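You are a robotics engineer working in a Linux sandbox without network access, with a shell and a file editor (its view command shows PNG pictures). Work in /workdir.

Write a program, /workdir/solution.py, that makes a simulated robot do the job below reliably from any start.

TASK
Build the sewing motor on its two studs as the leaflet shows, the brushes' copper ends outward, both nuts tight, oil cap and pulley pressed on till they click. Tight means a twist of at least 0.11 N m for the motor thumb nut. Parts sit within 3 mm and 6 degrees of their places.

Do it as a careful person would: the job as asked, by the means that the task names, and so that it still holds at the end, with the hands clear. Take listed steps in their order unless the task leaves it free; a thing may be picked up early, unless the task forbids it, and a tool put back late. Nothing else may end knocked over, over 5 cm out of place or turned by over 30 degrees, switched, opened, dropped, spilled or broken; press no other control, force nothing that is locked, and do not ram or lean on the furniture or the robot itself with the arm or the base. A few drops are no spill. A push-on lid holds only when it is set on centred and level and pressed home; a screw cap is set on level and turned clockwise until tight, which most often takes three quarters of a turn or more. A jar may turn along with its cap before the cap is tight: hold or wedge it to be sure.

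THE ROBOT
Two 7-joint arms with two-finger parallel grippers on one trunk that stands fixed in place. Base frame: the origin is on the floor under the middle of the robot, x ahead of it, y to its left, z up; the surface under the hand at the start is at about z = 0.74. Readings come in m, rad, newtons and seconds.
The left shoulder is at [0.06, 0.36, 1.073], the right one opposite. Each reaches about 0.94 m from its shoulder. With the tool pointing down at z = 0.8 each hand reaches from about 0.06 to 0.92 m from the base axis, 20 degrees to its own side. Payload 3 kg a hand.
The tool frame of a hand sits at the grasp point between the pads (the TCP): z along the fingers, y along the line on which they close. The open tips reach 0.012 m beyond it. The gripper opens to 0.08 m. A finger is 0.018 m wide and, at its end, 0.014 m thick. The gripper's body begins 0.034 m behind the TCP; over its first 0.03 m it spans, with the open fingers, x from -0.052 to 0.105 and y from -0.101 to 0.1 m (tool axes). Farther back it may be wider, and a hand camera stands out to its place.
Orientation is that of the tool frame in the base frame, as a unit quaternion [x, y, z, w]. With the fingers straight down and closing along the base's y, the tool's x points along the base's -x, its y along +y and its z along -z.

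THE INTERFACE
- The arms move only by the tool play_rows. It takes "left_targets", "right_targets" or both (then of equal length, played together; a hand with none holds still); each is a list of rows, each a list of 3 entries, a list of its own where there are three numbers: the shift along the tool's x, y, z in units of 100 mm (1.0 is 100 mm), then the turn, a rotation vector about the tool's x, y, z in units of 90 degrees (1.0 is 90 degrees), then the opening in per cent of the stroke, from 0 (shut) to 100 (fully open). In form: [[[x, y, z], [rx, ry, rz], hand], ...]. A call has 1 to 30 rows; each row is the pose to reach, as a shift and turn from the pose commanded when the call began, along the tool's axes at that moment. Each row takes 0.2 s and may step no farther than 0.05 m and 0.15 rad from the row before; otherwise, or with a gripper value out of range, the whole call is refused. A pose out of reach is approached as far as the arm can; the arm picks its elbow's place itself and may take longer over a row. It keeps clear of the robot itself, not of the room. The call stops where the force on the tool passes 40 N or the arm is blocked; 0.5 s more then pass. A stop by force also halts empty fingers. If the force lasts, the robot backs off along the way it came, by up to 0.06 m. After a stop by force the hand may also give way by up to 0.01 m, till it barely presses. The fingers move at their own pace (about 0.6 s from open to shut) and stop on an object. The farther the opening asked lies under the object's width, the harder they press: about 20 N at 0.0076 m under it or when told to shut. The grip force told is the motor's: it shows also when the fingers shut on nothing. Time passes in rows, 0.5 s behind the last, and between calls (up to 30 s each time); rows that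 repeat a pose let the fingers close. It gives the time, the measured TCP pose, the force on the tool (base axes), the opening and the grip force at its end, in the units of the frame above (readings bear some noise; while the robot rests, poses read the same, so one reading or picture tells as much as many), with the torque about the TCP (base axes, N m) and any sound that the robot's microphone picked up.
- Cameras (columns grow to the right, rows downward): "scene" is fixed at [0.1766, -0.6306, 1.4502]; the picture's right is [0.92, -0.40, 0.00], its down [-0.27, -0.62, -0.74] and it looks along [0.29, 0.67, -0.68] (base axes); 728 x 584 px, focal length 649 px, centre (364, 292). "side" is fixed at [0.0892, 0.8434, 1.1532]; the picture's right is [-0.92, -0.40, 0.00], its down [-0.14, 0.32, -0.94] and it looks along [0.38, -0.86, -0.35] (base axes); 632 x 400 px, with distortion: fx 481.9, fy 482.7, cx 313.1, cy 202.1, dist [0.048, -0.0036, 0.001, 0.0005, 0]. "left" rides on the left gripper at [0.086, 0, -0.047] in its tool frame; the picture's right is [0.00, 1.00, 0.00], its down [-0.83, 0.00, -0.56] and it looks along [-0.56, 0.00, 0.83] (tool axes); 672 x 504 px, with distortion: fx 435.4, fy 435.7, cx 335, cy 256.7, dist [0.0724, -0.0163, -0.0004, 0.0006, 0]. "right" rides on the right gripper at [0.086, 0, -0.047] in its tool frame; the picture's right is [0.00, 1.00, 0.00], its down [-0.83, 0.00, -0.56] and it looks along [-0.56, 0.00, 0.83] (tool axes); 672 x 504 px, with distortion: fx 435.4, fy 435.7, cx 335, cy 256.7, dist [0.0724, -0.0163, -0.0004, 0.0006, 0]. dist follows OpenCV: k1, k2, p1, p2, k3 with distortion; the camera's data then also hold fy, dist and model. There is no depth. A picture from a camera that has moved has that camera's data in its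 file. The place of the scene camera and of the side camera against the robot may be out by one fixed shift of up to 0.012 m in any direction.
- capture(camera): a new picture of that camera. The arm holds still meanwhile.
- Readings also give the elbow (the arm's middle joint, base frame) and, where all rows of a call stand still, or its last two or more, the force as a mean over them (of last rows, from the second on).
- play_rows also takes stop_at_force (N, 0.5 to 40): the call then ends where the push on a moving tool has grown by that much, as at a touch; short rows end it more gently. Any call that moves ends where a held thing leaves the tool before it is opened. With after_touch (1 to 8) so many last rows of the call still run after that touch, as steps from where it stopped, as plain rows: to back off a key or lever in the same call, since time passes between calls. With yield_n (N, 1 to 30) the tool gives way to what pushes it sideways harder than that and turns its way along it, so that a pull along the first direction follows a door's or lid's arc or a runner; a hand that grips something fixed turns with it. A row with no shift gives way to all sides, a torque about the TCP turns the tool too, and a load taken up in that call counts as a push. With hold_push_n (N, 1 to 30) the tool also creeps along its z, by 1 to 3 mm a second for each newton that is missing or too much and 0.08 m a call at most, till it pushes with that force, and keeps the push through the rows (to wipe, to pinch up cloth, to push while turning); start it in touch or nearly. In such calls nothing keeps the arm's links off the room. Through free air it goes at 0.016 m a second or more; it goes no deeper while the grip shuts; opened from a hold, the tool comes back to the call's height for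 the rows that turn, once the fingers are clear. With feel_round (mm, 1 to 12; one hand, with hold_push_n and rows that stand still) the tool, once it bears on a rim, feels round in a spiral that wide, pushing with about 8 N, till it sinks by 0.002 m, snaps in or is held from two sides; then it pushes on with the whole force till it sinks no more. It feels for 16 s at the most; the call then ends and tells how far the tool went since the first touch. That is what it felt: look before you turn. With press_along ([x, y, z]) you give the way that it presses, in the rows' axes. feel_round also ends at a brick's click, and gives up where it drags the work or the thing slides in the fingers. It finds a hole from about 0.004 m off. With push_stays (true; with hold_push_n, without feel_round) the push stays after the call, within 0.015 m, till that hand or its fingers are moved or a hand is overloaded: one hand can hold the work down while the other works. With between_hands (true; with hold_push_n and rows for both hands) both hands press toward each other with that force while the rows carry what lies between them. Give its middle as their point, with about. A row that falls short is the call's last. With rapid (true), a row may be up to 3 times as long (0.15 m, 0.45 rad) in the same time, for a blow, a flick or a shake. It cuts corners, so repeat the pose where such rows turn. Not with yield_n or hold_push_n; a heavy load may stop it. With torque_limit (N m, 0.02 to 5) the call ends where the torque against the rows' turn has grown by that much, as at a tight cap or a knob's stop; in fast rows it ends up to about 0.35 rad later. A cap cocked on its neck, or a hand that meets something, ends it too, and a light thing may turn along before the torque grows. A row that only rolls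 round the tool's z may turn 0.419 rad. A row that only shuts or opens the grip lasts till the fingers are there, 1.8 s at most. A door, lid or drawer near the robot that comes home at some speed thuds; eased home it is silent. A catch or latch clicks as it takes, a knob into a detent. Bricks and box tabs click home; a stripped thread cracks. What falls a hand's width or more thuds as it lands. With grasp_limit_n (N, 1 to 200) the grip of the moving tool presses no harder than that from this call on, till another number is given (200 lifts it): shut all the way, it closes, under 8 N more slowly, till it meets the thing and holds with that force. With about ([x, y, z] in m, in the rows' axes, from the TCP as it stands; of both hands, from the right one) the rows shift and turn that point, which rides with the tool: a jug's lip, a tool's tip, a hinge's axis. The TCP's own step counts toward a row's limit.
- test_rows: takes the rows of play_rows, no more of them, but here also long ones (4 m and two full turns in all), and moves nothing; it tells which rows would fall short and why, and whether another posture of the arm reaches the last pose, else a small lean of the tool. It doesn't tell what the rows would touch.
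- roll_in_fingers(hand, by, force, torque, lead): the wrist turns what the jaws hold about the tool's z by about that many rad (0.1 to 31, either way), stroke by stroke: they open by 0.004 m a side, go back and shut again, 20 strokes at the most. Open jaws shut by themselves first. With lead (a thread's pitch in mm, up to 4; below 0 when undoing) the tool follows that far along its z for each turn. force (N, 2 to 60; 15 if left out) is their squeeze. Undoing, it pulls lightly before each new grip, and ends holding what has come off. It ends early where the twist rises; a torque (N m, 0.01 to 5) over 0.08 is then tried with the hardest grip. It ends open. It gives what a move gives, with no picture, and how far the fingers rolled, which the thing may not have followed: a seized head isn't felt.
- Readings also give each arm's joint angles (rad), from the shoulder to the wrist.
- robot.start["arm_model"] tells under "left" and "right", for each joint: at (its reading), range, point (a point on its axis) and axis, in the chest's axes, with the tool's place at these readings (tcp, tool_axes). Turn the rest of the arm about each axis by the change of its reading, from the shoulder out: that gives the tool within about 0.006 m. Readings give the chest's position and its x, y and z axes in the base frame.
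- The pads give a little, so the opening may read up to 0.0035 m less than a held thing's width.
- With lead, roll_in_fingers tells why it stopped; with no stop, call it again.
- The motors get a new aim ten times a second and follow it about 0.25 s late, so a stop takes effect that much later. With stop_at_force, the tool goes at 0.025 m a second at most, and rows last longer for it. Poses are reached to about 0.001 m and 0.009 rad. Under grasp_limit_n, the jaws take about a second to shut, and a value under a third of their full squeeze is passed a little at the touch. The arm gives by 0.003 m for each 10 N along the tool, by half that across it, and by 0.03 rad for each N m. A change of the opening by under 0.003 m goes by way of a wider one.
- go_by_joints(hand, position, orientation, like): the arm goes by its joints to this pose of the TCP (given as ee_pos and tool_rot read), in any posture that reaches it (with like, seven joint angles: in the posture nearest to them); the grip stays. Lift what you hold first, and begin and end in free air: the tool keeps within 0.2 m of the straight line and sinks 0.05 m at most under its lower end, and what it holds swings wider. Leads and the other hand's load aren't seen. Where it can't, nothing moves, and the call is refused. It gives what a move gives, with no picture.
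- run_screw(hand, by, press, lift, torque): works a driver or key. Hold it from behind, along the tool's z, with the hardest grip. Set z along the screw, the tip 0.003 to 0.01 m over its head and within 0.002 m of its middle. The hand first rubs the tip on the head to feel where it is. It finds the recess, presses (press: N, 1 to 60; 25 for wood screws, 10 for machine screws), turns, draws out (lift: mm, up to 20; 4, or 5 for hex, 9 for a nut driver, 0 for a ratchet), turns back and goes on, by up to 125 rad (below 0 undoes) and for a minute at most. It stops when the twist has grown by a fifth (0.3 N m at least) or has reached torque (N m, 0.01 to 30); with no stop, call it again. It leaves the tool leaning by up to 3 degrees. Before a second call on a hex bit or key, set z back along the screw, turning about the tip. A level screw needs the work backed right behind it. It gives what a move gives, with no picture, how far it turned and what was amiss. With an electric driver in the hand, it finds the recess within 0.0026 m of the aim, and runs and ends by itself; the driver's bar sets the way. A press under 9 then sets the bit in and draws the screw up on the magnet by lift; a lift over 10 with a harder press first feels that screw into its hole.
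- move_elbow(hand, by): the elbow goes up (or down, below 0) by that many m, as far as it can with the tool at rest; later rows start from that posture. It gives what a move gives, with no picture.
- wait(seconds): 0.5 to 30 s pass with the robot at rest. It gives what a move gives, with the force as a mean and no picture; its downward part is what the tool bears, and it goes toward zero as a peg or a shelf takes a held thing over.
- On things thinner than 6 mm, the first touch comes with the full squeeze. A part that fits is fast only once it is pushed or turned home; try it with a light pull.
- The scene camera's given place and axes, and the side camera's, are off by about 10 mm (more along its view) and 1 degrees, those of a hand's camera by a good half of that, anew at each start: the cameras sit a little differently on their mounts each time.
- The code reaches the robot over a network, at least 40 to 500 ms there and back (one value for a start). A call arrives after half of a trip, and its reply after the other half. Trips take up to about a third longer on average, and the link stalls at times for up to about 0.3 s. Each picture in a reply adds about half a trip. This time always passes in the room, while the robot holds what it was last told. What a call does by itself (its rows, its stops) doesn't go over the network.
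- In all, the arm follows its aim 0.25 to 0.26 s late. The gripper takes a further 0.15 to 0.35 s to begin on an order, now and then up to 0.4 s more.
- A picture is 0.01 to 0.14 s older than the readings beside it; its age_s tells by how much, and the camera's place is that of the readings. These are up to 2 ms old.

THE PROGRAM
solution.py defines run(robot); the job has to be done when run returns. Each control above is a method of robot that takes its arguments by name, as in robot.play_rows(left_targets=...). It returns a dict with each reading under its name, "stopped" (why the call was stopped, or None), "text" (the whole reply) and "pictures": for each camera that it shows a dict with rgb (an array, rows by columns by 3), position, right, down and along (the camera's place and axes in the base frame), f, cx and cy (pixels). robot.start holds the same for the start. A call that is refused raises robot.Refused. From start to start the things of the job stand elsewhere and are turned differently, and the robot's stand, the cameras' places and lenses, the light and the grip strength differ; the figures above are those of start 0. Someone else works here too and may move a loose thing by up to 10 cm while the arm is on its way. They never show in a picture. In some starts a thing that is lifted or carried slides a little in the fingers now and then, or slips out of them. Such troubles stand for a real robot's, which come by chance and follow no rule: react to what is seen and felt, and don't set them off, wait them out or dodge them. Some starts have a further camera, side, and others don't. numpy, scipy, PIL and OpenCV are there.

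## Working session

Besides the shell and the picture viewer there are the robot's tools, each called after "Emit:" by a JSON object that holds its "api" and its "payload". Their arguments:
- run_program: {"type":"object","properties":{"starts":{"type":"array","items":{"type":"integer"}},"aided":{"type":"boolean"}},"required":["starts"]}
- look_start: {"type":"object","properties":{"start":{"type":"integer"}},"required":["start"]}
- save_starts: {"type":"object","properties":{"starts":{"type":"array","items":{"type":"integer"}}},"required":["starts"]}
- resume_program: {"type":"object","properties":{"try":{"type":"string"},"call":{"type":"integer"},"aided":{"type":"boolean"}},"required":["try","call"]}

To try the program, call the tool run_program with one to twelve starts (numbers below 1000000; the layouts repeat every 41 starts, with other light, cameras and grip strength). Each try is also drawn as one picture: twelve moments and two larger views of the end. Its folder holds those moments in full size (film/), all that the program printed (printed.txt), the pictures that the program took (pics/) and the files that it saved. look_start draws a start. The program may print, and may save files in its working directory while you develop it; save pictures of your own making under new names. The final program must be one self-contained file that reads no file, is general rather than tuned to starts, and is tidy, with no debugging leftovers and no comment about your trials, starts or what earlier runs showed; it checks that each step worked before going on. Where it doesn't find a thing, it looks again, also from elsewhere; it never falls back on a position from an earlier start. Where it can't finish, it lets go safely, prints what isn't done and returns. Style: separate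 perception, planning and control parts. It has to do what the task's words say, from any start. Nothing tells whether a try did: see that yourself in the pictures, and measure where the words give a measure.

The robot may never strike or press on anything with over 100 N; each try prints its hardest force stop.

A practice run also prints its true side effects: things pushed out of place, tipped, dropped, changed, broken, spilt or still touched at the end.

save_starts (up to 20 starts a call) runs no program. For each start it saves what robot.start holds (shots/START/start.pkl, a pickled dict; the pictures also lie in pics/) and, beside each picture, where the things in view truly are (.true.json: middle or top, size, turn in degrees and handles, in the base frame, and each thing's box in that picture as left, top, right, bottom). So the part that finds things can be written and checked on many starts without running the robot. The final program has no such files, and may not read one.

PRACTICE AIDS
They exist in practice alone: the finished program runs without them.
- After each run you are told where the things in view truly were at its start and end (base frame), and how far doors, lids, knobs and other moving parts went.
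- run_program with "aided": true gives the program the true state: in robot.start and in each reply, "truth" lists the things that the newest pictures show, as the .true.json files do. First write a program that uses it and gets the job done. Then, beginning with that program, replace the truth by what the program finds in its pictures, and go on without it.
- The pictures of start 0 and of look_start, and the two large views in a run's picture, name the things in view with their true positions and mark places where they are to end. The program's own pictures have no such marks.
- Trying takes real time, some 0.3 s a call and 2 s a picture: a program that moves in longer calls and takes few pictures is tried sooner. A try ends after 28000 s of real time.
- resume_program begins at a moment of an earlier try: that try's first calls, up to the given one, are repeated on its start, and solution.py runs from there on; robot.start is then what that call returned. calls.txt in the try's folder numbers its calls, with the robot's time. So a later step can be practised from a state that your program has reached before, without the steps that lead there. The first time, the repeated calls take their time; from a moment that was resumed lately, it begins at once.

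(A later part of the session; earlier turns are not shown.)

```bash
cd /workdir; cat src/e2_find.py src/f_kin.py src/g_room.py src/h_route.py
```

```text
# ======================================================================================
# Perception: finding and measuring parts
# ======================================================================================

FLAT_SPREAD = np.array([6 * MM, 6 * MM, 0.03 * MM, 0.1 * DEG, 0.1 * DEG, 15 * DEG])
TIPPED_SPREAD = np.array([6 * MM, 6 * MM, 0.3 * MM, 1.5 * DEG, 1.5 * DEG, 15 * DEG])


def fit(views, shape, pose, spread, axes=np.eye(3), screens=(), reaches=(4, 3, 2, 2)):
    """The pose near the given one that suits the views best; spread is how far it may be off along and about axes."""
    outlines = [o for o in (Outline.of(view, shape, pose, screens, 300) for view in views) if len(o.points) > 8]
    offset = np.zeros(6)
    for reach in reaches if outlines else ():
        middle, rows = apply(pose, shape.middle), []
        for outline in outlines:
            normals, misses, weights = outline.match(pose, reach)
            rows.append((misses, weights, leverage(*outline.pulls(pose, normals), middle, axes)))
        step = robust_step(*map(np.concatenate, zip(*rows)), max(1.0, reach / 2), spread, offset)
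        offset += step
        pose = nudged(frame(middle), np.r_[axes @ step[:3], axes @ step[3:]]) @ shifted(pose, -middle)
    return pose


def seen_in(views, point, margin=0.0):
    """The views that show point, and margin round it."""
    ring = point + margin * np.array([[0, 0, 0], X, -X, Y, -Y])
    return [view for view in views if view.shows(view.project(ring)).all() and (point - view.eye) @ view.pose[:3, 2] > 0.03]


class Sighting(Part):
    """A part as some views suggest it, lying in one of its ways (rest) on the board or the table."""

    def __init__(self, room, kind, rest, yaw, xy):
        super().__init__(kind, room.rest_pose(kind.shape, turn(Z * yaw) @ rest, xy))
        self.room, self.rest, self.yaw = room, rest, yaw
        self.merit = 0.0

    @property
    def tipped(self):
        return tilt_of(self.pose[:3, :3] @ self.rest.T) > 2 * DEG

    def slid(self, view, reach):
        """The same guess, moved within reach to where the view bears it out best."""
        outline = Outline(view, self.shape.sketch(apply(inverse(self.pose), view.eye)))
        shift, merit = outline.slide(self.pose, int(min(reach * view.scale_at(self.middle), 70)) + 1)
        xy = view.on_plane(view.project(self.middle) + shift, self.middle[2])[0]
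        return merit, xy

    def refined(self, views, screens=()):
        found = self
        for reaches in ((5, 3), (3, 2, 2)):
            pose = fit(views, self.shape, found.pose, TIPPED_SPREAD if found.tipped else FLAT_SPREAD, screens=screens,
                       reaches=reaches)
            lean = pose[:3, :3] @ self.rest.T
            before, found = found, Sighting(self.room, self.kind, self.rest, yaw_of(swing(lean[:, 2], Z) @ lean),
                                            apply(pose, self.shape.middle))
        if before.tipped == found.tipped:
            found.pose = pose
        found.merit = merit_of(views, found, screens)
        return found


def merit_of(views, part, screens=()):
    """How well the views bear out a part's edges and colours (0 to 1)."""
    support = np.concatenate([Outline.of(view, part.shape, part.pose, screens, 300).support(part.pose) for view in views])
    return support.sum() / (len(support) + 10)


def guesses(room, view, kind, spot, reach):
    """For each way that a kind may lie, the best guesses within reach of spot."""
    found = []
    for rest in kind.rests:
        period = kind.period if abs(rest[2, 2]) > 0.5 else 2 * np.pi
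        yaws = np.linspace(0, period, int(np.clip(period * kind.shape.radius / 0.005, 12 * period / np.pi, 60)) or 1, endpoint=False)
        tries = []
        for yaw in yaws:
            guess = Sighting(room, kind, rest, yaw, spot)
            xy = view.on_plane(view.project(spot), guess.middle[2])[0]
            guess.pose = shifted(guess.pose, xy - guess.middle)
            tries.append((*guess.slid(view, reach), yaw))
        for _, xy, yaw in sorted(tries, key=lambda t: -t[0])[:3 if len(yaws) > 1 else 1]:
            merit, xy = Sighting(room, kind, rest, yaw, xy).slid(view, 0.008)
            found.append(Sighting(room, kind, rest, yaw, xy))
            found[-1].merit = merit
    return sorted(found, key=lambda guess: -guess.merit)


def silhouette(view, part, grow=0):
    """The pixels that a part covers."""
    mask = np.zeros(view.usable.shape, np.uint8)
    pixels = view.project(apply(part.pose, part.shape.skin))
    width = int(np.ceil(0.0022 * view.scale_at(part.middle)))
    for u, v in np.unique(np.round(pixels / 2).astype(int) * 2, axis=0):
        cv2.circle(mask, (int(u), int(v)), width + grow, 1, -1)
    return mask > 0


def busy_spots(room, views, known):
    """Places on and round the board where a view has edges of more than one direction that no known part accounts for."""
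    spots = []
    for view in views:
        free = view.usable > 0
        for part in known:
            if np.abs(view.project(part.middle) - view.centre).max() < 450:
                free &= ~silhouette(view, part, 3)
        size = int(0.02 * view.scale_at(view.on_plane(view.centre, BOARD_Z)[0])) | 1
        density = np.array([cv2.blur(edges * free.astype(np.float32), (size, size)) for edges in view.edge_maps]) / 255
        busy = cv2.GaussianBlur(np.minimum(density, np.roll(density, len(density) // 2, axis=0)).max(0), (0, 0), size / 5)
        rows, columns = np.nonzero((busy == cv2.dilate(busy, np.ones((size, size)))) & (busy > 0.025) & free)
        for pixel, strength in zip(np.c_[columns, rows], busy[rows, columns]):
            spot = view.on_plane(pixel, BOARD_Z + 0.005)[0]
            if room.board_gap(spot) < 0.075 and room.headroom(spot + Z * 0.005) > 0:
                spots.append((strength, spot, view))
    return spots


# ======================================================================================
# Planning: reach
# ======================================================================================

LEAST_SLACK = 0.06


def grip_axes(heading, lean=0.0):
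    """Tool axes with the fingers down and the camera towards heading; a lean raises the camera's side."""
    return turn(Z * heading) @ turn(Y * -lean) @ np.diag([1.0, -1.0, -1.0])


class Chain:
    """The joints of one arm."""

    def __init__(self, model, chest):
        self.home = np.array(model["at"])
        self.low, self.high = np.array(model["range"]).T
        self.axes = unit(model["axis"])
        self.pivots = np.array(model["point"]) + chest
        self.tool = frame(np.array(model["tcp"]) + chest, np.array(model["tool_axes"]).T)
        self.side = np.sign(self.pivots[0, 1])
        self.cross = np.array([np.cross(np.eye(3), a) for a in self.axes])

    def links(self, Q):
        """For postures Q (n x 7): how each link has moved from the home posture (n x 7 x 4 x 4)."""
        a = (Q - self.home)[..., None, None]
        steps = np.zeros(Q.shape + (4, 4))
        steps[..., :3, :3] = np.eye(3) + np.sin(a) * self.cross + (1 - np.cos(a)) * (self.cross @ self.cross)
        steps[..., :3, 3] = self.pivots - (steps[..., :3, :3] @ self.pivots[..., None])[..., 0]
        steps[..., 3, 3] = 1
        for k in range(1, 7):
            steps[:, k] = steps[:, k - 1] @ steps[:, k]
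        return steps

    def tools(self, Q):
        return self.links(Q)[:, 6] @ self.tool

    def solve(self, poses, Q, rounds=25, ease=0.0):
        """Postures near Q that put the tool at poses, and which of them do; ease steers clear of the limits."""
        Q = np.array(Q, float)
        for k in range(rounds + 1):
            L = self.links(Q)
            T = L[:, 6] @ self.tool
            miss = np.c_[poses[:, :3, 3] - T[:, :3, 3], turn_vector(poses[:, :3, :3] @ T[:, :3, :3].transpose(0, 2, 1))]
            if k == rounds or (not ease and np.abs(miss).max() < 1e-4):
                return Q, np.abs(miss).max(1) < 1e-3
            axes = (L[..., :3, :3] @ self.axes[..., None])[..., 0]
            pivots = (L[..., :3, :3] @ self.pivots[..., None])[..., 0] + L[..., :3, 3]
            J = np.concatenate([np.cross(axes, T[:, None, :3, 3] - pivots), axes], -1)
            pull = np.zeros_like(Q)
            if ease and k < rounds - 4:
                pull = ease * (np.maximum(self.low + 0.6 - Q, 0) - np.maximum(Q - self.high + 0.6, 0))
                pull[:, 2] -= 0.05 * ease * Q[:, 2]
            Jt = J.transpose(0, 2, 1)
            wanted = miss[..., None] - Jt @ pull[..., None]
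            step = pull + (J @ np.linalg.solve(Jt @ J + 3e-4 * np.eye(6), wanted))[..., 0]
            step /= np.maximum(1, np.abs(step).max(1, keepdims=True) / 0.45)
            Q = np.clip(Q + step, self.low, self.high)

    def slack(self, Q):
        """How far the postures stay from the joints' limits and from a straight elbow."""
        return np.minimum(np.minimum(Q - self.low, self.high - Q).min(-1), Q[..., 3] - 0.45)

    def seeds(self, pose):
        """Elbow-up postures from which to look for a pose."""
        way = pose[:3, 3] - 0.2 * pose[:3, 2] - self.pivots[0]
        bearing = -self.side * np.arctan2(way[1], way[0])
        spin = wrap(bearing + self.side * (yaw_of(pose) + np.pi) + 0.8) - 0.8
        spins = [spin] + [s for s in (spin - 2 * np.pi, spin + 2 * np.pi) if self.low[6] - 0.7 < s < self.high[6] + 0.7]
        return np.clip([[bearing - swivel, 0.3, swivel, 2.0, 0, 0.8, s] for s in spins for swivel in (0, 0.9, -0.9)],
                       self.low, self.high)

    def balls(self, Q):
        """Balls that cover the forearm and the wrist: their centres (n x m x 3) and radii."""
        L = self.links(Q)
        elbow, wrist, seventh = ((L[:, k, :3, :3] @ self.pivots[k]) + L[:, k, :3, 3] for k in (3, 5, 6))
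        across = L[:, 5, :3, :3] @ self.axes[5]
        centres = [elbow, (2 * elbow + wrist) / 3, (elbow + 2 * wrist) / 3, wrist + 0.06 * across, wrist - 0.06 * across,
                   wrist, seventh + 0.1 * (L[:, 6, :3, :3] @ self.axes[6])]
        return np.stack(centres, 1), np.array([0.09, 0.085, 0.1, 0.07, 0.07, 0.07, 0.07])

    def postures(self, poses, now):
        """For each pose, a posture with room in all joints and near the present one, and its cost (inf: none)."""
        seeds = [self.seeds(T) for T in poses]
        owner = np.repeat(np.arange(len(poses)), [len(s) for s in seeds])
        Q, ok = self.solve(poses[owner], np.vstack(seeds), rounds=18, ease=0.6)
        slack = self.slack(Q)
        cost = 6 * np.maximum(0.4 - slack, 0) + 0.3 * np.abs(Q[:, 2]) + 0.4 * np.abs(Q[:, 4]) + 0.12 * np.abs(Q - now).sum(1)
        cost[~ok | (slack < LEAST_SLACK)] = np.inf
        best = [np.flatnonzero(owner == k)[cost[owner == k].argmin()] for k in range(len(poses))]
        return Q[best], cost[best]

    def follows(self, poses, Q):
        """Postures near Q for poses close by, and which of them have room in all joints."""
        found, ok = self.solve(poses, np.broadcast_to(Q, (len(poses), 7)), rounds=12, ease=0.3)
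        return found, ok & (self.slack(found) > LEAST_SLACK)


# ======================================================================================
# Planning: clearance
# ======================================================================================

def box_gap(boxes, points):
    """For sets of points (... x n x 3) in the tool frame: how far the nearest stays outside the boxes."""
    x, y, z = points[..., 0], np.abs(points[..., 1]), points[..., 2]
    gap = np.full(points.shape[:-2], np.inf)
    for low, high in boxes:
        out = np.maximum(np.maximum(low[0] - x, x - high[0]), np.maximum(low[2] - z, z - high[2]))
        out = np.maximum(out, np.maximum(low[1] - y if low[1] > 0 else -np.inf, y - high[1]))
        gap = np.minimum(gap, out.min(-1, initial=np.inf))
    return gap


class Room:
    """The board, the leaflet behind it, the space left to the bins beside it, and the parts known so far."""

    def __init__(self):
        self.board = None
        self.leaflet = None
        self.parts = []

    def board_gap(self, points):
        """How far points lie outside the board's outline (below 0: within)."""
        return (np.abs(apply(inverse(self.board), points)[..., :2]) - BOARD_HALF).max(-1)

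    def floor(self, points, spread=0.0):
        return np.where(self.board_gap(points) < spread, BOARD_Z, TABLE_Z)

    def rest_pose(self, shape, R, xy):
        """How a shape that is turned by R settles with its middle over xy; on the board's edge it tips outward."""
        place = np.array([*xy[:2], 0])
        points = (shape.skin - shape.middle) @ R.T
        local = apply(inverse(self.board), place)[:2]
        edge = np.argmax(np.abs(local) - BOARD_HALF)
        hinge = np.cross(Z, self.board[:3, edge] * np.sign(local[edge]))
        height, lean = np.inf, np.eye(3)
        for angle in np.arange(0, 46 if abs(self.board_gap(place)) < shape.radius else 1, 3) * DEG:
            tipped = points @ turn(hinge * angle).T
            need = np.max(self.floor(tipped + place) - tipped[:, 2]) + 0.002 * angle
            if need > height + (0.3 * MM if angle > 4 * DEG else 0):
                break
            if need < height:
                height, lean = need, turn(hinge * angle)
        tipped = points @ lean.T
        height = np.max(self.floor(tipped + place) - tipped[:, 2])
        return frame(place + Z * height - lean @ R @ shape.middle, lean @ R)

    def headroom(self, points):
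        """How far points stay from the fixed things; what isn't measured yet is given all the room it may need."""
        z = points[..., 2]
        if self.board is None:
            return z - LEAFLET_TOP
        x, y, _ = np.moveaxis(apply(inverse(self.board), points), -1, 0)
        beyond = np.abs(y) - BOARD_HALF[1]
        bins = np.minimum(np.maximum(np.maximum(BIN_FRONT - x, 0.003 - beyond), z - BIN_TOP),
                          np.maximum(0.14 - beyond, z - BIN_TOP + 0.02))
        foot, half = (self.board @ frame(X * (BOARD_HALF[0] + 0.01)), BOARD_HALF[1]) if self.leaflet is None else (self.leaflet, LEAFLET_HALF)
        x, y, _ = np.moveaxis(apply(inverse(foot), points), -1, 0)
        leaflet = np.maximum((z - TABLE_Z) * np.sin(LEAFLET_LEAN) - x * np.cos(LEAFLET_LEAN), np.abs(y) - half) - 0.008
        return np.minimum(np.minimum(np.maximum(leaflet, z - LEAFLET_TOP), bins), z - self.floor(points, 1.5 * MM))

    def points(self, near, reach, ignore=()):
        """The surface points of the parts that come within reach of any of the places near."""
        clouds = [apply(p.pose, p.shape.skin) for p in self.parts if p not in ignore
                  and np.linalg.norm(near - p.middle, axis=-1).min() < reach + p.shape.radius]
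        return np.vstack(clouds + [np.zeros((0, 3))]).astype(np.float32)

    def hand_gap(self, poses, opening, load=None, ignore=()):
        """For tool poses (n x 4 x 4): the room round the hand and its load (points in the tool frame)."""
        boxes = hand_boxes(opening)
        if load is not None:
            boxes = np.vstack([boxes, [[load.min(0) * [1, 0, 1], np.maximum(load.max(0), -load.min(0) * Y - 1 + Y)]]])
        R, p = poses[:, :3, :3], poses[:, None, :3, 3]
        gap = self.headroom(box_corners(boxes) @ R.transpose(0, 2, 1) + p).min(1)
        points = self.points(poses[:, :3, 3] - 0.07 * poses[:, :3, 2], 0.2, ignore)
        lowest = (box_corners(boxes) @ R.transpose(0, 2, 1) + p)[..., 2].min(1)
        for k in np.flatnonzero(gap > -0.002):
            near = points[points[:, 2] > lowest[k] - 0.03]
            gap[k] = min(gap[k], 0.03, box_gap(boxes, (near - p[k].astype(np.float32)) @ R[k].astype(np.float32)))
        return gap

    def arm_gap(self, chain, Q, ignore=()):
        """For postures Q: the room round the forearm and the wrist."""
        centres, radii = chain.balls(Q)
        rim = centres[:, :, None] + radii[:, None, None] * unit([-Z, X - Z, X, Y - Z, -Y - Z])
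        gap = self.headroom(rim).min((1, 2))
        tall = self.points(centres.reshape(-1, 3), radii.max() + 0.03, ignore)[::3]
        if len(tall):
            for k in range(len(Q)):
                gap[k] = min(gap[k], (np.linalg.norm(tall[:, None] - centres[k], axis=-1) - radii).min())
        return gap


# ======================================================================================
# Planning: routes and looks
# ======================================================================================

class Trouble(Exception):
    """A step went wrong in a way that a new attempt may cure."""


def line_between(A, B, count):
    """Poses evenly spread from A (left out) to B."""
    step = np.r_[B[:3, 3] - A[:3, 3], turn_vector(B[:3, :3] @ A[:3, :3].T)]
    return np.array([nudged(A, step * k / count) for k in range(1, count + 1)])


def swing_is_clear(room, arm, start, end):
    """Whether the arm can go by its joints from one posture to another."""
    Q = start + np.linspace(0, 1, 8 + int(12 * np.abs(end - start).max()))[:, None] * (end - start)
    poses = arm.chain.tools(Q)
    path = poses[:, :3, 3]
    chord = unit(path[-1] - path[0])
    along = np.clip((path - path[0]) @ chord, 0, np.linalg.norm(path[-1] - path[0]))
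    if np.linalg.norm(path - path[0] - along[:, None] * chord, axis=1).max() > 0.17 or path[:, 2].min() < min(path[0, 2], path[-1, 2]) - 0.04:
        return False
    wanted = np.clip(0.004 + 0.04 * np.minimum(np.abs(Q - start).max(1), np.abs(Q - end).max(1)), 0, 0.02)
    return bool(np.all(room.hand_gap(poses, arm.span, arm.load_points) > wanted) and np.all(room.arm_gap(arm.chain, Q) > 0))


def plan_route(room, arm, goal, posture):
    """Legs to the goal: (pose, None) goes straight, (pose, posture) goes by the joints."""
    def raised(pose, start, level):
        if level <= pose[2, 3] + 0.01:
            return pose, start
        line = line_between(pose, shifted(pose, Z * (level - pose[2, 3])), 4)
        Q, ok = arm.chain.follows(line, start)
        gap = room.hand_gap(line, arm.span, arm.load_points)
        return (line[-1], Q[-1]) if ok.all() and gap.min() > 0.002 else None

    levels = (0, 0.86, 0.93, 0.99, 1.06, 1.13)
    ups = {level: raised(arm.aim, arm.joints, level) for level in levels}
    downs = {level: raised(goal, posture, level) for level in levels}
    pairs = [(ups[a], downs[b]) for a, b in sorted(itertools.product(levels, repeat=2), key=lambda ab: (max(ab), sum(ab)))
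             if ups[a] and downs[b] and (a == 0 or ups[a][0] is not arm.aim) and (b == 0 or downs[b][0] is not goal)]

    def legs(up, down, via=()):
        return [(up[0], None)] * (up[0] is not arm.aim) + list(via) + [down] + [(goal, None)] * (down[0] is not goal)

    for up, down in pairs:
        if swing_is_clear(room, arm, up[1], down[1]):
            return legs(up, down)
    for up, down in pairs[::-1][:6]:
        for lift in (0, 0.12, 0.25):
            middle = (up[1] + down[1]) / 2 - lift * np.eye(7)[1]
            if swing_is_clear(room, arm, up[1], middle) and swing_is_clear(room, arm, middle, down[1]):
                return legs(up, down, [(arm.chain.tools(middle[None])[0], middle)])
    raise Trouble("no clear way for the %s arm" % arm.side)


def pose_that_sees(point, distance, heading, slant):
    """The tool pose whose camera sees point from distance, looking slant away from straight down."""
    R = grip_axes(heading, CAMERA_PITCH - slant)
    return frame(point - R @ (CAMERA_MOUNT[:3, 3] + distance * CAMERA_MOUNT[:3, 2]), R)


def first_clear(room, arm, poses, costs, margin=0.015):
    """The cheapest of the poses that the arm reaches with room to spare: (cost, pose, posture) or None."""
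    poses = np.array(poses)
    Q, cost = arm.chain.postures(poses, arm.joints)
    cost = cost + costs
    for k in np.argsort(cost)[:np.isfinite(cost).sum()]:
        if room.hand_gap(poses[k:k + 1], arm.span, arm.load_points)[0] > margin and room.arm_gap(arm.chain, Q[k:k + 1])[0] > 0.005:
            return cost[k], poses[k], Q[k]
    return None


def plan_look(room, arm, point, distance, headings, slant=0.0):
    """A look at point, as near to the wish as the arm allows: (cost, pose, posture) or None."""
    for turns, slants, backs in (((0,), (0,), (0,)), ((0, -25, 25), (0, -15, 15), (0, 0.04)),
                                 ((0, -50, 50, -90, 90, 135, -135, 180), (0, -20, 20, 35), (0, 0.05, 0.12))):
        options = list(itertools.product(headings, turns, slants, backs))
        poses = [pose_that_sees(point, distance + back, heading + t * DEG, slant + s * DEG) for heading, t, s, back in options]
        found = first_clear(room, arm, poses, [abs(t) / 25 + abs(s) / 12 + back / 0.04 for _, t, s, back in options])
        if found:
            return found
    return None
```

```bash
cd /workdir; cat src/k_arm.py; cat dev/all.py dev/dat.py dev/p0.py; cat solution.py; cat dev/mock0.py
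```

```text
# ======================================================================================
# Control: one arm
# ======================================================================================

class Arm:
    """Moves one arm, and keeps its last readings, the pose it was told (aim) and what it holds."""

    def __init__(self, robot, side):
        self.robot, self.side = robot, side
        self.chain = Chain(robot.start["arm_model"][side], np.array(robot.start["chest position"]))
        self.camera = Camera(side)
        self.read(robot.start)
        self.aim = self.pose
        self.opening = min(self.width, FULL_OPENING)
        self.load = None
        self.parked = False

    def read(self, reply):
        self.pose = frame(reply[self.side + "_ee_pos"], Rotation.from_quat(reply[self.side + "_tool_rot"]).as_matrix())
        self.joints = np.array(reply[self.side + "_joint angles"])
        self.force = np.array(reply.get(self.side + "_mean force", reply[self.side + "_force"]))
        self.torque = np.array(reply[self.side + "_wrist_torque"])
        self.width = reply[self.side + "_width"]
        self.stopped = reply.get("stopped")
        self.heard = " ".join(line for line in reply.get("text", "").splitlines() if line.startswith("heard"))

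    @property
    def span(self):
        """The opening to reckon with for clearance."""
        return self.width if self.load else self.opening

    @property
    def load_points(self):
        return apply(self.load.in_hand, self.load.shape.points) if self.load else None

    def play(self, rows, **options):
        """Plays rows of (pose, opening); True if they all ran."""
        base = inverse(self.aim)
        targets = [[list((base @ pose)[:3, 3] / 0.1), list(turn_vector((base @ pose)[:3, :3]) / (np.pi / 2)),
                    float(np.clip(100 * opening / FULL_OPENING, 0, 100))] for pose, opening in rows]
        start = self.aim
        self.read(self.robot.play_rows(**{self.side + "_targets": targets}, **options))
        self.aim, self.opening = rows[-1]
        self.parked = False
        distance, angle = gap_between(self.aim, self.pose)
        pressing = np.linalg.norm(self.force) > 4
        if self.stopped or (not pressing and (distance > 0.004 or angle > 0.03)):
            unturned = gap_between(start, self.aim)[1] < 1e-6 and angle < 0.03
            self.aim = frame(self.pose[:3, 3], (start if unturned else self.pose)[:3, :3])
            return False
        return True

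    def move(self, target, pace=0.045, rest=0, opening=None, **options):
        """Goes straight to target in rows of pace metres, then rests for some rows; True if it got there."""
        opening = self.opening if opening is None else opening
        distance, angle = gap_between(self.aim, target)
        line = line_between(self.aim, target, int(max(1, np.ceil(distance / pace), np.ceil(angle / 0.14))))
        rows = [(pose, opening) for pose in line] + [(target, opening)] * rest
        return all(self.play(rows[k:k + 30], **options) for k in range(0, len(rows), 30))

    def go(self, target, **options):
        if not self.move(target, **options):
            raise Trouble("the %s arm didn't get there (%s)" % (self.side, self.stopped or "out of reach"))

    def grip(self, opening):
        self.play([(self.aim, opening)])

    def wait(self, seconds=0.5):
        self.read(self.robot.wait(seconds=seconds))

    def travel(self, room, goal, posture):
        """Goes to goal by a route that keeps clear of the room."""
        for pose, joints in plan_route(room, self, goal, posture):
            if joints is None:
                self.go(pose)
                continue
            try:
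                self.read(self.robot.go_by_joints(hand=self.side, position=list(pose[:3, 3]), like=list(joints),
                                                  orientation=list(Rotation.from_matrix(pose[:3, :3]).as_quat())))
            except self.robot.Refused as refusal:
                raise Trouble("the %s arm refused a move: %s" % (self.side, refusal))
            self.parked = False
            self.aim = self.pose if self.stopped else pose
            if self.stopped:
                raise Trouble("the %s arm was stopped on its way (%s)" % (self.side, self.stopped))

    def park(self, room):
        """Swings out to its own side, where the other arm doesn't come."""
        if not self.parked:
            place = self.chain.pivots[0] * [1, 1, 0] + [0.3, 0.3 * self.chain.side, 1.13]
            found = first_clear(room, self, [frame(place, grip_axes(h * DEG)) for h in range(0, 360, 45)], 0)
            self.travel(room, *found[1:])
            self.parked = True

    def look(self):
        """A picture, once the arm has come to rest."""
        self.wait()
        picture = self.robot.capture(camera=self.side)["pictures"][self.side]
        return View(picture, self.camera, self.pose[:3, 3], self.width)
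import glob,pickle,time,sys,json,os
import cv2; cv2.setNumThreads(1)
for f in sorted(glob.glob('/workdir/src/*.py')): exec(compile(open(f).read(),f,'exec'))
np.set_printoptions(precision=4,suppress=True,linewidth=200)
import pickle,glob,cv2,numpy as np
def load(s):
    d=sorted(glob.glob(f'/workdir/runs/*_start{s}/data.pkl'))[-1]
    D=pickle.load(open(d,'rb'))
    for c in D: c['rgb']=cv2.imdecode(c['rgb'],1)
    return D
def sheet(ims,cols,scale=1.0,out='/tmp/m.png'):
    ims=[cv2.resize(i,None,fx=scale,fy=scale,interpolation=cv2.INTER_AREA if scale<1 else cv2.INTER_CUBIC) for i in ims]
    h=max(i.shape[0] for i in ims); w=max(i.shape[1] for i in ims)
    S=np.zeros((h*-(-len(ims)//cols),w*cols,3),np.uint8)
    for k,i in enumerate(ims): S[k//cols*h:k//cols*h+i.shape[0],k%cols*w:k%cols*w+i.shape[1]]=i if i.ndim==3 else i[...,None]
    cv2.imwrite(out,S[...,::-1])
exec(open('/workdir/dev/all.py').read()); sys.path.insert(0,'/workdir/dev')
from dat import *
TR=pickle.load(open('/workdir/dev/truth.pkl','rb'))
def views_of(s,mounts=None):
    cams={h:Camera(h) for h in ('left','right')}; V=[]
    if mounts:
        for h in cams: cams[h].mount=mounts[h]
    for c in load(s):
        v=View(c,cams[c['hand']],c['tcp'][:3,3],c['width']); v.tag=c['tag']; v.of=c.get('of'); v.truth=c['truth']; V.append(v)
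    return cams,V
def tget(s,n): return [t for t in TR[s] if n in t['name']]
def tboard(s): return frame(np.array(tget(s,'fan')[0]['centre'])*[1,1,0]+[0.015,0.125,BOARD_Z])
def tbase(s):
    b=tget(s,'lower')[0]; return upright([*b['centre'][:2],BOARD_Z],b['yaw']*DEG)
def draw(v,items,zoom=1,box=None,gamma=0.7,screens=()):
    im=(255*(v.rgb/255.)**gamma).astype(np.uint8)
    im[cv2.morphologyEx(v.usable,cv2.MORPH_GRADIENT,np.ones((2,2),np.uint8))>0]=(0,255,255)
    o=np.zeros(2)
    if box is not None:
        c,r=box; o=np.round(np.array(c)-r); im=cv2.warpAffine(im,np.array([[1,0,-o[0]],[0,1,-o[1]]],float),(2*r,2*r))
    im=cv2.resize(im,None,fx=zoom,fy=zoom,interpolation=cv2.INTER_CUBIC)
    for sh,T in items:
        O=Outline.of(v,sh,T,screens,most=3000)
        if len(O.points)<2: continue
        s=O.support(T)
        for p,w in zip(O.placed(T)[0],s): cv2.circle(im,tuple(np.round(((p-o+0.5)*zoom-0.5)*8).astype(int)),6,(0,255,0) if w>0.3 else (255,0,255),-1,cv2.LINE_AA,3)
    return im
CAL=pickle.load(open('/workdir/dev/cal.pkl','rb')) if os.path.exists('/workdir/dev/cal.pkl') else {}
def calviews(s):
    cams,V=views_of(s,CAL[s]['mounts'])
    for v,T in zip(V,CAL[s]['tools']): v.tool=T
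    return cams,V
def nearviews(name):
    C=pickle.load(open('/workdir/dev/near.pkl','rb')); out=[]
    for s,i,t,f,png,m,h in C[[k for k in C if name in k][0]]:
        v=View.__new__(View); v.__dict__.update(f); v.rgb=cv2.imdecode(png,1); v.camera=Camera(h); v.camera.mount=m; v.mask_fingers(); v.s=s; v.of=t; out.append(v)
    return out
exec(open('/workdir/dev/all.py').read()); exec(open('/workdir/dev/shapes0.py').read())
def run(robot):
    t0=time.time(); room=Room(); arms={s:Arm(robot,s) for s in ('left','right')}; out=[]; things={}
    def snap(a,tag):
        a.wait(); r=robot.capture(camera=a.side); c=dict(r['pictures'][a.side]); c['rgb']=cv2.imencode('.png',c['rgb'])[1]
        c.update(tcp=a.pose,aim=a.aim,hand=a.side,width=a.width,tag=tag,truth=r['truth']); out.append(c)
        for t in r['truth']:
            for k in [k for k,u in things.items() if k[0]==t['name'] and np.linalg.norm(np.array(u['centre'])-t['centre'])<0.004]: del things[k]
            things[(t['name'],tuple(t['centre']))]=t
    def see(a,tag,*args):
        f=plan_look(room,a,*args)
        if f is None: print('no look',tag); return
        try: a.travel(room,*f[1:]); snap(a,tag)
        except Trouble as e: print(tag,e)
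    for a in arms.values(): a.move(shifted(a.aim,Z*(1.14-a.aim[2,3])))
    for a in arms.values(): see(a,'high',np.array([0.52,0.2*a.chain.side,BOARD_Z]),0.54,[np.pi],8*DEG)
    get=lambda n:[t for k,t in things.items() if k[0]==n]
    room.board=frame(np.array(get('cooling fan')[0]['centre'])*[1,1,0]+[0.015,0.125,BOARD_Z])
    b=get('lower end shield')[0]; base=Part(base2(hp=22,hf=32,hc=42,st=26.5),upright([*b['centre'][:2],b['foot_top_z'][0]],b['yaw']*DEG)); room.parts=[base]
    rng=np.random.default_rng(int(b['yaw'])+400)
    for a,o in ((arms['left'],arms['right']),(arms['right'],arms['left'])):
        o.park(room); s=a.chain.side
        for x,y in ((-0.09,0.33),(0.10,0.33),(0.10,0.11),(-0.09,0.11)): see(a,'mid',apply(room.board,[x,s*y,0]),0.33,[0,np.pi])
        for k in range(4): see(a,'base',apply(base.pose,[0,0,0.04]),0.22,[yaw_of(base.pose)+(25+90*k)*DEG],CAMERA_PITCH)
        todo=[t for k,t in things.items() if not any(n in k[0] for n in ('lower','board','leaflet')) and max(t['size'])<0.13 and (t['centre'][1]-room.board[1,3])*s>0]
        done=[u['centre'] for c in out for u in [c.get('of')] if u]
        for t in sorted(todo,key=lambda t:s*t['centre'][1]):
            pegged=any(n in t['name'] for n in ('wick','fan','washer','sleeve'))
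            if pegged and rng.random()<0.8: continue
            h=rng.uniform(0,6.28); odd=t['tilt']>3
            for k in range(2 if odd else 1):
                n=len(out); see(a,'near',np.array(t['centre']),0.16+0.6*max(0,t['size'][0]-0.03),[h+2.2*k],CAMERA_PITCH if k==0 else 10*DEG)
                if len(out)>n: out[-1]['of']=t
    pickle.dump(out,open('data.pkl','wb'))
    print(len(out),round(time.time()-t0),'s real; cpu',round(time.process_time()))
import pickle,numpy as np,sys,time
exec(open('/workdir/dev/all.py').read())
sys.path.insert(0,'/workdir/dev'); from stats import truth
class Mock:
    class Refused(Exception): pass
    def __init__(s,k):
        s.start=pickle.load(open(f'/workdir/shots/{k}/start.pkl','rb')); s.st=dict(s.start); s.k=k; s.n=0
        s.C={h:Chain(s.start['arm_model'][h],np.array(s.start['chest position'])) for h in ('left','right')}
    def T(s,h): return frame(s.st[h+'_ee_pos'],Rotation.from_quat(s.st[h+'_tool_rot']).as_matrix())
    def set(s,h,T,q):
        Q,ok=s.C[h].solve(T[None],np.array([q]),ease=0.2)
        if not ok[0]: T=s.C[h].tools(Q)[0]; print('short')
        s.st[h+'_ee_pos']=T[:3,3]; s.st[h+'_tool_rot']=Rotation.from_matrix(T[:3,:3]).as_quat(); s.st[h+'_joint angles']=Q[0]
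    def play_rows(s,**kw):
        h='left' if 'left_targets' in kw else 'right'; r=kw[h+'_targets'][-1]; s.n+=1
        s.set(h,s.T(h)@frame(np.array(r[0])*0.1,turn(np.array(r[1])*np.pi/2)),s.st[h+'_joint angles']); return s.st
    def go_by_joints(s,hand,position,orientation,like): s.n+=1; s.set(hand,frame(position,Rotation.from_quat(orientation).as_matrix()),like); return s.st
    def wait(s,seconds): return s.st
    def capture(s,camera): return dict(pictures=s.start['pictures'],truth=truth(s.k))
if __name__=='__main__':
    import os; g={}; exec(open('/workdir/solution.py').read(),g); os.chdir('/tmp')
    for k in map(int,sys.argv[1:]):
        m=Mock(k); g['run'](m); print(k,m.n)
```

```bash
cd /workdir; cat dev/t6.py dev/t7.py dev/dims.py; ls runs | head -80; cat dev/lib0.py dev/lib1.py dev/lib2.py
```

```text
exec(open('/workdir/dev/p0.py').read())
ims=[]
for s in map(int,sys.argv[1:]):
    cams,V=calviews(s); W=[v for v in V if v.tag=='mid']; t=time.time()
    room=Room(); room.board=find_board(W); room.leaflet=find_leaflet([v for v in V if v.tag in('high','mid')],room.board); balance_colours(W)
    known=[Part(BASE,CAL[s]['base'])]+[Part(k,room.board@frame(np.array(p)*MM)) for k,p in PEGS]
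    t1=time.time(); S=busy_spots(room,W,known); print(len(S),time.time()-t1)
    for v in W:
        im=draw(v,[])
        for st,p,u in S:
            if u is v:
                q=tuple(int(x) for x in v.project(p)); cv2.circle(im,q,14,(255,0,255),1); cv2.putText(im,'%d'%(st*100),(q[0]+14,q[1]),0,0.6,(255,255,0),2)
        ims.append(im)
sheet(ims,4,0.7)
# colour statistics of top-facing visible skin points, from truth poses in mid/base/near views
exec(open('/workdir/dev/p0.py').read())
K={'bearing':BUSH,'brush plate':PLATE,'carbon':BRUSH,'field':FIELD,'upper':SHIELD,'cap':CAP,'fan':FAN,'wick':WICK,'washer':WASHER,'sleeve':SLEEVE,'lower':BASE}
out={}
for s in range(41,81,2):
    cams,V=calviews(s); W=[v for v in V if v.tag=='mid']; balance_colours(W); B=tboard(s)
    for v in V:
        if v.tag not in('mid','near'): continue
        for t in v.truth:
            k=[K[n] for n in K if n in t['name']]
            if not k or t['tilt']>1: continue
            k=k[0]; T=upright([*t['centre'][:2],t['foot_top_z'][0]],t['yaw']*DEG)
            if not seen_in([v],T[:3,3],k.shape.radius): continue
            P=k.shape.skin[::1+len(k.shape.skin)//200]; P=P[~k.shape.hides(P+0.0005*unit(apply(inverse(T),v.eye)-P),apply(inverse(T),v.eye))]
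            px=v.project(apply(T,P)); c=v.project(apply(T,k.shape.middle)); px=px+unit(c-px)*1.5
            out.setdefault(k.name,[]).append(v.tints(px))
        if v.tag=='mid':
            for n,P in (('board',np.c_[np.random.uniform(-.14,.14,60),np.random.uniform(-.39,.39,60),np.zeros(60)]),('table',np.c_[np.random.uniform(-.19,-.16,60),np.random.uniform(-.39,.39,60),np.zeros(60)-.012])):
                px=v.project(apply(B,P)); px=px[v.shows(px)]
                if len(px): out.setdefault(n,[]).append(v.tints(px))
ims=[]
for n,L in out.items():
    A=np.vstack(L); H,_,_=np.histogram2d(-A[:,1],A[:,0],bins=(110,130),range=((-0.7,1.5),(-1,1.6))); im=(255*(H/H.max())**0.4).astype(np.uint8)
    im=cv2.applyColorMap(cv2.resize(im,None,fx=3,fy=3,interpolation=cv2.INTER_NEAREST),cv2.COLORMAP_INFERNO)[...,::-1].copy()
    for a in (-0.5,0,0.5,1): cv2.line(im,(int((a+1)*150),0),(int((a+1)*150),330),(0,90,0)); cv2.line(im,(0,int((a+0.7)*150)),(390,int((a+0.7)*150)),(0,90,0))
    cv2.putText(im,n,(5,20),0,0.6,(255,255,255),1); ims.append(im); print(n,np.percentile(A,[10,50,90],axis=0).T.round(2).tolist())
sheet(ims,5)
exec(open('/workdir/dev/p0.py').read())
def alledges(sh,eye): 
    E=np.vstack([E for so in sh.solids for E in so.edges(eye/MM)]); E[:,:3]*=MM; return E
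def fitdims(build,params,inst,free=(0,1,5),reaches=(5,4,3,2,2,2)):
    """inst: list of [view,pose]"""
    P={k:v+1.2345e-3 for k,v in params.items()}; n=len(P); P0=dict(P)
    for st,reach in enumerate(reaches):
        sh=build(**P); var=[build(**{**P,k:P[k]+1e-4}) for k in P]; rows=[]
        prior=np.r_[np.full(n,1.0 if st>0 else 1e-6),np.tile([(0.003 if k<3 else 0.05) if k in free else 1e-8 for k in range(6)],len(inst))]
        for i,(v,T) in enumerate(inst):
            eye=apply(inverse(T),v.eye); E=alledges(sh,eye); keep=np.flatnonzero(v.shows(v.project(apply(T,E[:,:3])))); keep=keep[~sh.hides(E[keep,:3],eye)]
            O=Outline(v,E[keep]); nr,m,w=O.match(T,reach); pts,pl=O.pulls(T,nr); J=np.zeros((len(m),len(prior)))
            J[:,n+6*i:][:,:6]=leverage(pts,pl,T[:3,3])
            for k,s2 in enumerate(var):
                E2=alledges(s2,eye)
                if len(E2)==len(E): J[:,k]=np.sum(((E2-E)[keep,:3]@T[:3,:3].T)*pl,1)/1e-4
            rows.append((m,w,J))
        m,w,J=map(np.concatenate,zip(*rows)); step=robust_step(m,w,J,max(1,reach/2),prior,np.zeros(len(prior)))
        for k,key in enumerate(P): P[key]+=step[k]
        for i,it in enumerate(inst): it[1]=nudged(it[1],step[n+6*i:][:6])
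    print(build.__name__,len(inst),{k:round(float(v),2) for k,v in P.items()},'med %.2f'%np.median(abs(m[w>.5])),'sup %.2f'%np.mean(w*np.exp(-(m/1.2)**2)),flush=True)
    return build(**P)
def flat(name,n=24):
    return [[v,upright([*v.of['centre'][:2],v.of['foot_top_z'][0]],v.of['yaw']*DEG)] for v in nearviews(name) if v.of['tilt']<1][:n]
def H(z,x=(-35,35),bores=(),R=33.8,W=26.8): return Block(x,(-W,W),z,R,bores)
def brush(w=2.9,l0=8,l1=5.2,l2=7.8,h=12,lc=5.4,hn=3): return Shape(Block((-w,w),(lc,l0),(0,h)),Block((-w,w),(-l1,lc),(0,h)),Block((-w,w),(-l2,-l1),(hn,h)))
def bush(ro=8,h=14,c=0.8,ri=3.3,rc=5,dc=1.7,cb=0.5): return Shape(Lathe([(ri,0),(ro-cb,0,0),(ro,cb),(ro,h-c),(ro-c,h),(rc,h),(ri,h-dc)]))
def plate(R=33.8,W=26.8,hf=3,h=16,gap=19,rb=9.3,rh=3.1,st=26.5,xi=3.8,xo=5.8,hh=7,y0=9.5,y1=11.5,y2=25.3,y3=26.7,h2=5.5):
    s=[H((0,hf),bores=[(0,0,rb,hf)],R=R,W=W)]
    for k in (1,-1):
        s+=[H((hf,h),sorted((k*gap,k*35)),[(k*st,0,rh,h)],R,W)]
        s+=[Block(sorted((j*xi,j*xo)),sorted((k*y0,k*y3)),(hf,hh)) for j in(1,-1)]
        s+=[Block((-xi,xi),sorted((k*y2,k*y3)),(hf,hh)),Block((-xi,xi),sorted((k*y0,k*y1)),(hf,h2))]
    return Shape(*s)
def field(R=33.8,W=26.8,h=42,rb=18.3,rh=3.1,st=26.5,rc=22,t=2.6,zc=45,a=0.7): return Shape(H((0,h),bores=[(0,0,rb,h),(st,0,rh,h),(-st,0,rh,h)],R=R,W=W))
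def shield(R=33.8,W=26.8,h=25,t=7,gap=21,rb=8.6,rh=3.1,st=26.5): return Shape(H((h-t,h),bores=[(0,0,rb,t),(st,0,rh,t),(-st,0,rh,t)],R=R,W=W),H((0,h-t),(gap,35),R=R,W=W),H((0,h-t),(-35,-gap),R=R,W=W))
def cap(ro=17,h=10,ri=4): return Shape(Lathe([(ro-1.5,0),(ro,0),(ro,h),(ri,h),(ri,h-1.5),(ro-1.5,h-1.5)]))
def tube(ro=14,ri=8.5,h=7): return Shape(Lathe([(ri,0),(ro,0),(ro,h),(ri,h)]))
def fan(ro=19,t=1.5,rh=6.5,h=9,ri=3.4): return Shape(Lathe([(ri,0),(ro,0),(ro,t),(rh,t),(rh,h),(ri,h)]))
def armature(rs=3,z1=12,r1=4.5,z2=18,z3=30,z4=37,z5=67,z6=75,z7=78,rc=7.7,rb=17,L=122,r3=13,r6=13,z33=32,z66=73,rk=5):
    return Shape(Lathe([(0,0),(1.9,0),(rs,1.5,0),(rs,z1),(r1,z1),(rc,z2),(rc,z3),(r3,z33,0),(rb,z4),(rb,z5),(r6,z66,0),(rk,z6),(rk,z7),(rs,z7),(rs,L-1.5,0),(1.9,L),(0,L)]))
import inspect
def dflt(f): return {k:p.default for k,p in inspect.signature(f).parameters.items()}
if __name__=='__main__':
    ims=[]
    for n,f,r,pp in (('carbon',brush,36,{}),('bush',bush,40,{}),('plate',plate,110,{}),('field',field,125,{}),('upper',shield,110,{}),('cap',cap,66,{}),('fan',fan,66,{}),('wick',tube,56,{}),('washer',tube,36,dict(ro=8,ri=3.3,h=4)),('sleeve',tube,36,dict(ro=6,ri=3,h=10)),('armat',armature,150,{})):
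        if n=='armat':
            inst=[]
            for v in nearviews(n)[:30]:
                t=v.of
                if t['tilt']<89 or t['tilt']>91: continue
                c=[]
                for k in range(4):
                    T=frame(t['centre'],turn(Z*(t['yaw']+90*k)*DEG)@turn(Y*np.pi/2))@frame(-Z*0.061); T[2,3]=0.769
                    c.append((Outline.of(v,armature(),T).slide(T,3)[1],k,T))
                b=max(c,key=lambda c:c[0]); inst.append([v,b[2]])
        else: inst=flat(n)
        sh=fitdims(f,{**dflt(f),**pp},inst)
        ims+=[cv2.resize(draw(v,[(sh,T)],4,(v.project(np.array(v.of['centre'])),r),0.6),(420,420),interpolation=cv2.INTER_AREA) for v,T in inst[1:3 if n in('carbon','plate','armat','field','bush') else 2]]
    sheet(ims,4)
003_start0
004_start0
005_start0
006_start0
007_start0
008_start0
009_start19
009_start2
009_start3
009_start4
009_start5
009_start6
010_start0
011_start0
012_start0
013_start0
014_start0
015_start0
016_start0
017_start0
018_start41
018_start42
018_start43
018_start44
019_start45
019_start46
019_start47
019_start48
019_start49
019_start50
019_start51
019_start52
019_start53
019_start54
019_start55
019_start56
020_start57
020_start58
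020_start59
020_start60
020_start61
020_start62
020_start63
020_start64
020_start65
020_start66
020_start67
020_start68
021_start69
021_start70
021_start71
021_start72
021_start73
021_start74
021_start75
021_start76
021_start77
021_start78
021_start79
021_start80
import numpy as np, cv2, pickle, time
from scipy.spatial.transform import Rotation as Rot
np.set_printoptions(precision=4,suppress=True,linewidth=200)
def down(yaw=0.0,tilt=0.0):
    """tilt>0: camera side up"""
    return Rot.from_euler('z', yaw).as_matrix() @ np.diag([-1.0, 1.0, -1.0]) @ Rot.from_euler('y', tilt).as_matrix()
class Arm:
    def __init__(s, robot, name):
        s.robot, s.name = robot, name
        s.read(robot.start); s.grip = min(100,robot.start[name+'_width']/0.0008); s.cp, s.cR = s.p.copy(), s.R.copy()
    def read(s, r):
        s.r = r
        s.p = np.array(r[s.name+'_ee_pos']); s.R = Rot.from_quat(r[s.name+'_tool_rot']).as_matrix()
        s.F=np.array(r[s.name+'_force']); s.w=r[s.name+'_width']; s.q=np.array(r[s.name+'_joint angles'])
    def sync(s): s.cp,s.cR=s.p.copy(),s.R.copy()
    def move(s, p=None, R=None, grip=None, step=0.045, hold=0, **kw):
        R = s.cR if R is None else R
        p = s.cp if p is None else np.array(p,float)
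        if grip is not None: s.grip = grip
        while True:
            d = s.cR.T @ (p-s.cp); w = Rot.from_matrix(s.cR.T @ R).as_rotvec()
            n = int(max(1, np.ceil(np.linalg.norm(d)/step), np.ceil(np.linalg.norm(w)/0.14)))
            m = min(n, 30-hold)
            rows = [[list(d*10*k/n), list(w/(np.pi/2)*k/n), s.grip] for k in range(1, m+1)]
            if m==n: rows+=[rows[-1]]*hold
            r = s.robot.play_rows(**{s.name+'_targets': rows}, **kw)
            s.read(r)
            s.cp=s.cp+s.cR@d*m/n; s.cR=s.cR@Rot.from_rotvec(w*m/n).as_matrix()
            if r['stopped']: s.sync()
            if m == n or r['stopped']: return r
    def joints(s,p,R,like=None):
        kw={} if like is None else dict(like=list(like))
        r=s.robot.go_by_joints(hand=s.name,position=list(p),orientation=list(Rot.from_matrix(R).as_quat()),**kw)
        s.read(r); s.cp,s.cR=np.array(p,float),R.copy(); return r
    def wait(s,t=0.5): s.read(s.robot.wait(seconds=t))
    def err(s): return np.round((s.p-s.cp)*1000,1), np.round(Rot.from_matrix(s.R@s.cR.T).as_rotvec()*1000,0)
    def snap(s):
        c=s.robot.capture(camera=s.name)['pictures'][s.name]; c['tcp']=(s.p.copy(),s.R.copy()); c['hand']=s.name; c['width']=s.w; return c
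CAM = np.array([0.086, 0, -0.047])
def cam_pose(target, along, dist, right=(0,1,0)):
    a = np.array(along, float); a /= np.linalg.norm(a)
    r = np.array(right, float); r -= a*(r@a); r /= np.linalg.norm(r)
    d = np.cross(a, r)
    C = np.array([[0,1,0],[-0.8275,0,-0.5614],[-0.5614,0,0.8275]])
    R = np.array([r,d,a]).T @ C
    R = Rot.from_matrix(R).as_matrix()
    return np.array(target)-a*dist - R@CAM, R
def aim(target,R,dist):
    return np.array(target)-R@(CAM+np.array([-0.5614,0,0.8275])*dist)
exec(open('/workdir/dev/lib0.py').read())
for f in ['a_head','b_geom','f_kin']: exec(open(f'/workdir/src/{f}.py').read())
def chain(robot,h): return Chain(robot.start['arm_model'][h],np.array(robot.start['chest position']))
def ik(A,p,R):
    C=chain(A.robot,A.name); T=frame(p,R); S=np.vstack([C.seeds(T),A.q]); Q,ok=C.solve(np.tile(T,(len(S),1,1)),S,ease=0.6)
    sc=np.minimum(C.slack(Q),0.5)-0.1*np.abs(Q[:,2])-0.02*np.abs(Q-A.q).sum(1)-10*~ok
    return Q[sc.argmax()],ok[sc.argmax()]
def go(A,p,R):
    q,ok=ik(A,p,R); assert ok,(p,R)
    t=A.r['clock']; r=A.joints(p,R,q); return q,r['clock']-t
exec(open('/workdir/dev/lib1.py').read())
d=np.radians
C0=np.array([0.434,0.063,0.752]); YAW=d(60.1); U=np.array([np.cos(YAW),np.sin(YAW),0]); V=np.cross(Z,U)
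PICS={}
def shot(A,n):
    A.wait(); PICS[n]=A.snap(); pickle.dump(PICS,open('looks.pkl','wb'))
def rep(n,A): print(n,'z%.1f'%((A.p[2]-0.752)*1000),'w%.1f'%(A.w*1000),'F',A.F.round(0),'g',A.r[A.name+'_grasp_force'],A.r['stopped'] or '',sound(A.r),'t%.0f'%A.r['clock'])
def sound(r): return {k:v for k,v in r.items() if 'sound' in k or 'hear' in k} or ''
def pick(A,n,xy,tipz,heading,opening,hover=0.93,**kw):
    R=grip_axes(heading); p=np.array([xy[0],xy[1],tipz+0.012])
    A.move([A.cp[0],A.cp[1],max(A.cp[2],hover)])
    go(A,[p[0],p[1],hover],R)
    A.move(p+[0,0,0.03],grip=opening/0.8); A.move(p,step=0.01,hold=1)
    A.move(grip=0,**kw); rep(n+' gripped',A)
    A.move(p+[0,0,0.03],step=0.01); A.move([p[0],p[1],hover]); shot(A,n+'_held'); rep(n+' lifted',A)
def over(A,p,heading,hover=0.93):
    go(A,[p[0],p[1],hover],grip_axes(heading))
def lower(A,n,z,step=0.004,f=6):
    r=A.move([A.cp[0],A.cp[1],0.752+z*MM],step=step,stop_at_force=f); rep(n+' lowered',A); return r
def release(A,n,w,hover=0.93):
    A.move(grip=w/0.8,hold=2); rep(n+' released',A); shot(A,n+'_rel'); A.move([A.cp[0],A.cp[1],hover],step=0.025)
def check(A,n,z=0.04,heading=YAW+np.pi/2):
    R=grip_axes(heading,d(0)); p=aim(C0+[0,0,z],R,0.2)
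    A.move([A.cp[0],A.cp[1],0.96],grip=100); go(A,[p[0],p[1],0.96],R); A.move(p); shot(A,n+'_chk')
ST0=pickle.load(open('/workdir/shots/0/start.pkl','rb'))
def chain(robot,h): return Chain(ST0['arm_model'][h],np.array(ST0['chest position']))
def park(A):
    s=1 if A.name=='left' else -1
    A.move([A.cp[0],A.cp[1],max(A.cp[2],1.02)],grip=100); go(A,[0.4,0.45*s,1.12],down())
def settle(A,p,n=3,tag=None):
    es=[]
    for k in range(n+1):
        A.wait(); e=np.array(p)-A.p; es.append(np.round(e*1000,1).tolist())
        if np.abs(e[:2]).max()<0.00015 and abs(e[2])<0.0005 or k==n: break
        A.move(A.cp+e)
    if tag: print(tag,es,A.err()[1])
def pick(A,n,xy,tipz,heading,opening,hover=0.93,R=None,**kw):
    R=grip_axes(heading) if R is None else R; p=np.array([xy[0],xy[1],tipz+0.012])
    A.move([A.cp[0],A.cp[1],max(A.cp[2],hover)])
    go(A,[p[0],p[1],hover],R)
    A.move(p-R[:,2]*0.03,grip=opening/0.8); A.move(p,step=0.01); settle(A,p)
    A.move(grip=0,**kw)
    A.move(A.cp+[0,0,0.03],step=0.01); A.move([p[0],p[1],hover]); shot(A,n+'_held')
def rep(n,A): print(n,'z%.1f'%((A.p[2]-0.752)*1000),'w%.1f'%(A.w*1000),'F',A.F.round(0),(A.r['stopped'] or '')[:8],[l for l in A.r['text'].split('\n') if not l.startswith(('left_','right_','chest','clock','stopped'))] or '')
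def put(A,n,c,heading,z0,z1,w,hover=0.93,f=6,step=0.004,tag=None):
    over(A,c,heading,hover); p=np.array([c[0],c[1],0.752+z0*MM]); A.move(p,step=0.02); settle(A,p,tag=tag)
    if z1<z0: lower(A,n,z1,step,f)
    if w: A.move(grip=w/0.8,hold=2); A.move([A.cp[0],A.cp[1],hover],step=0.025)
```

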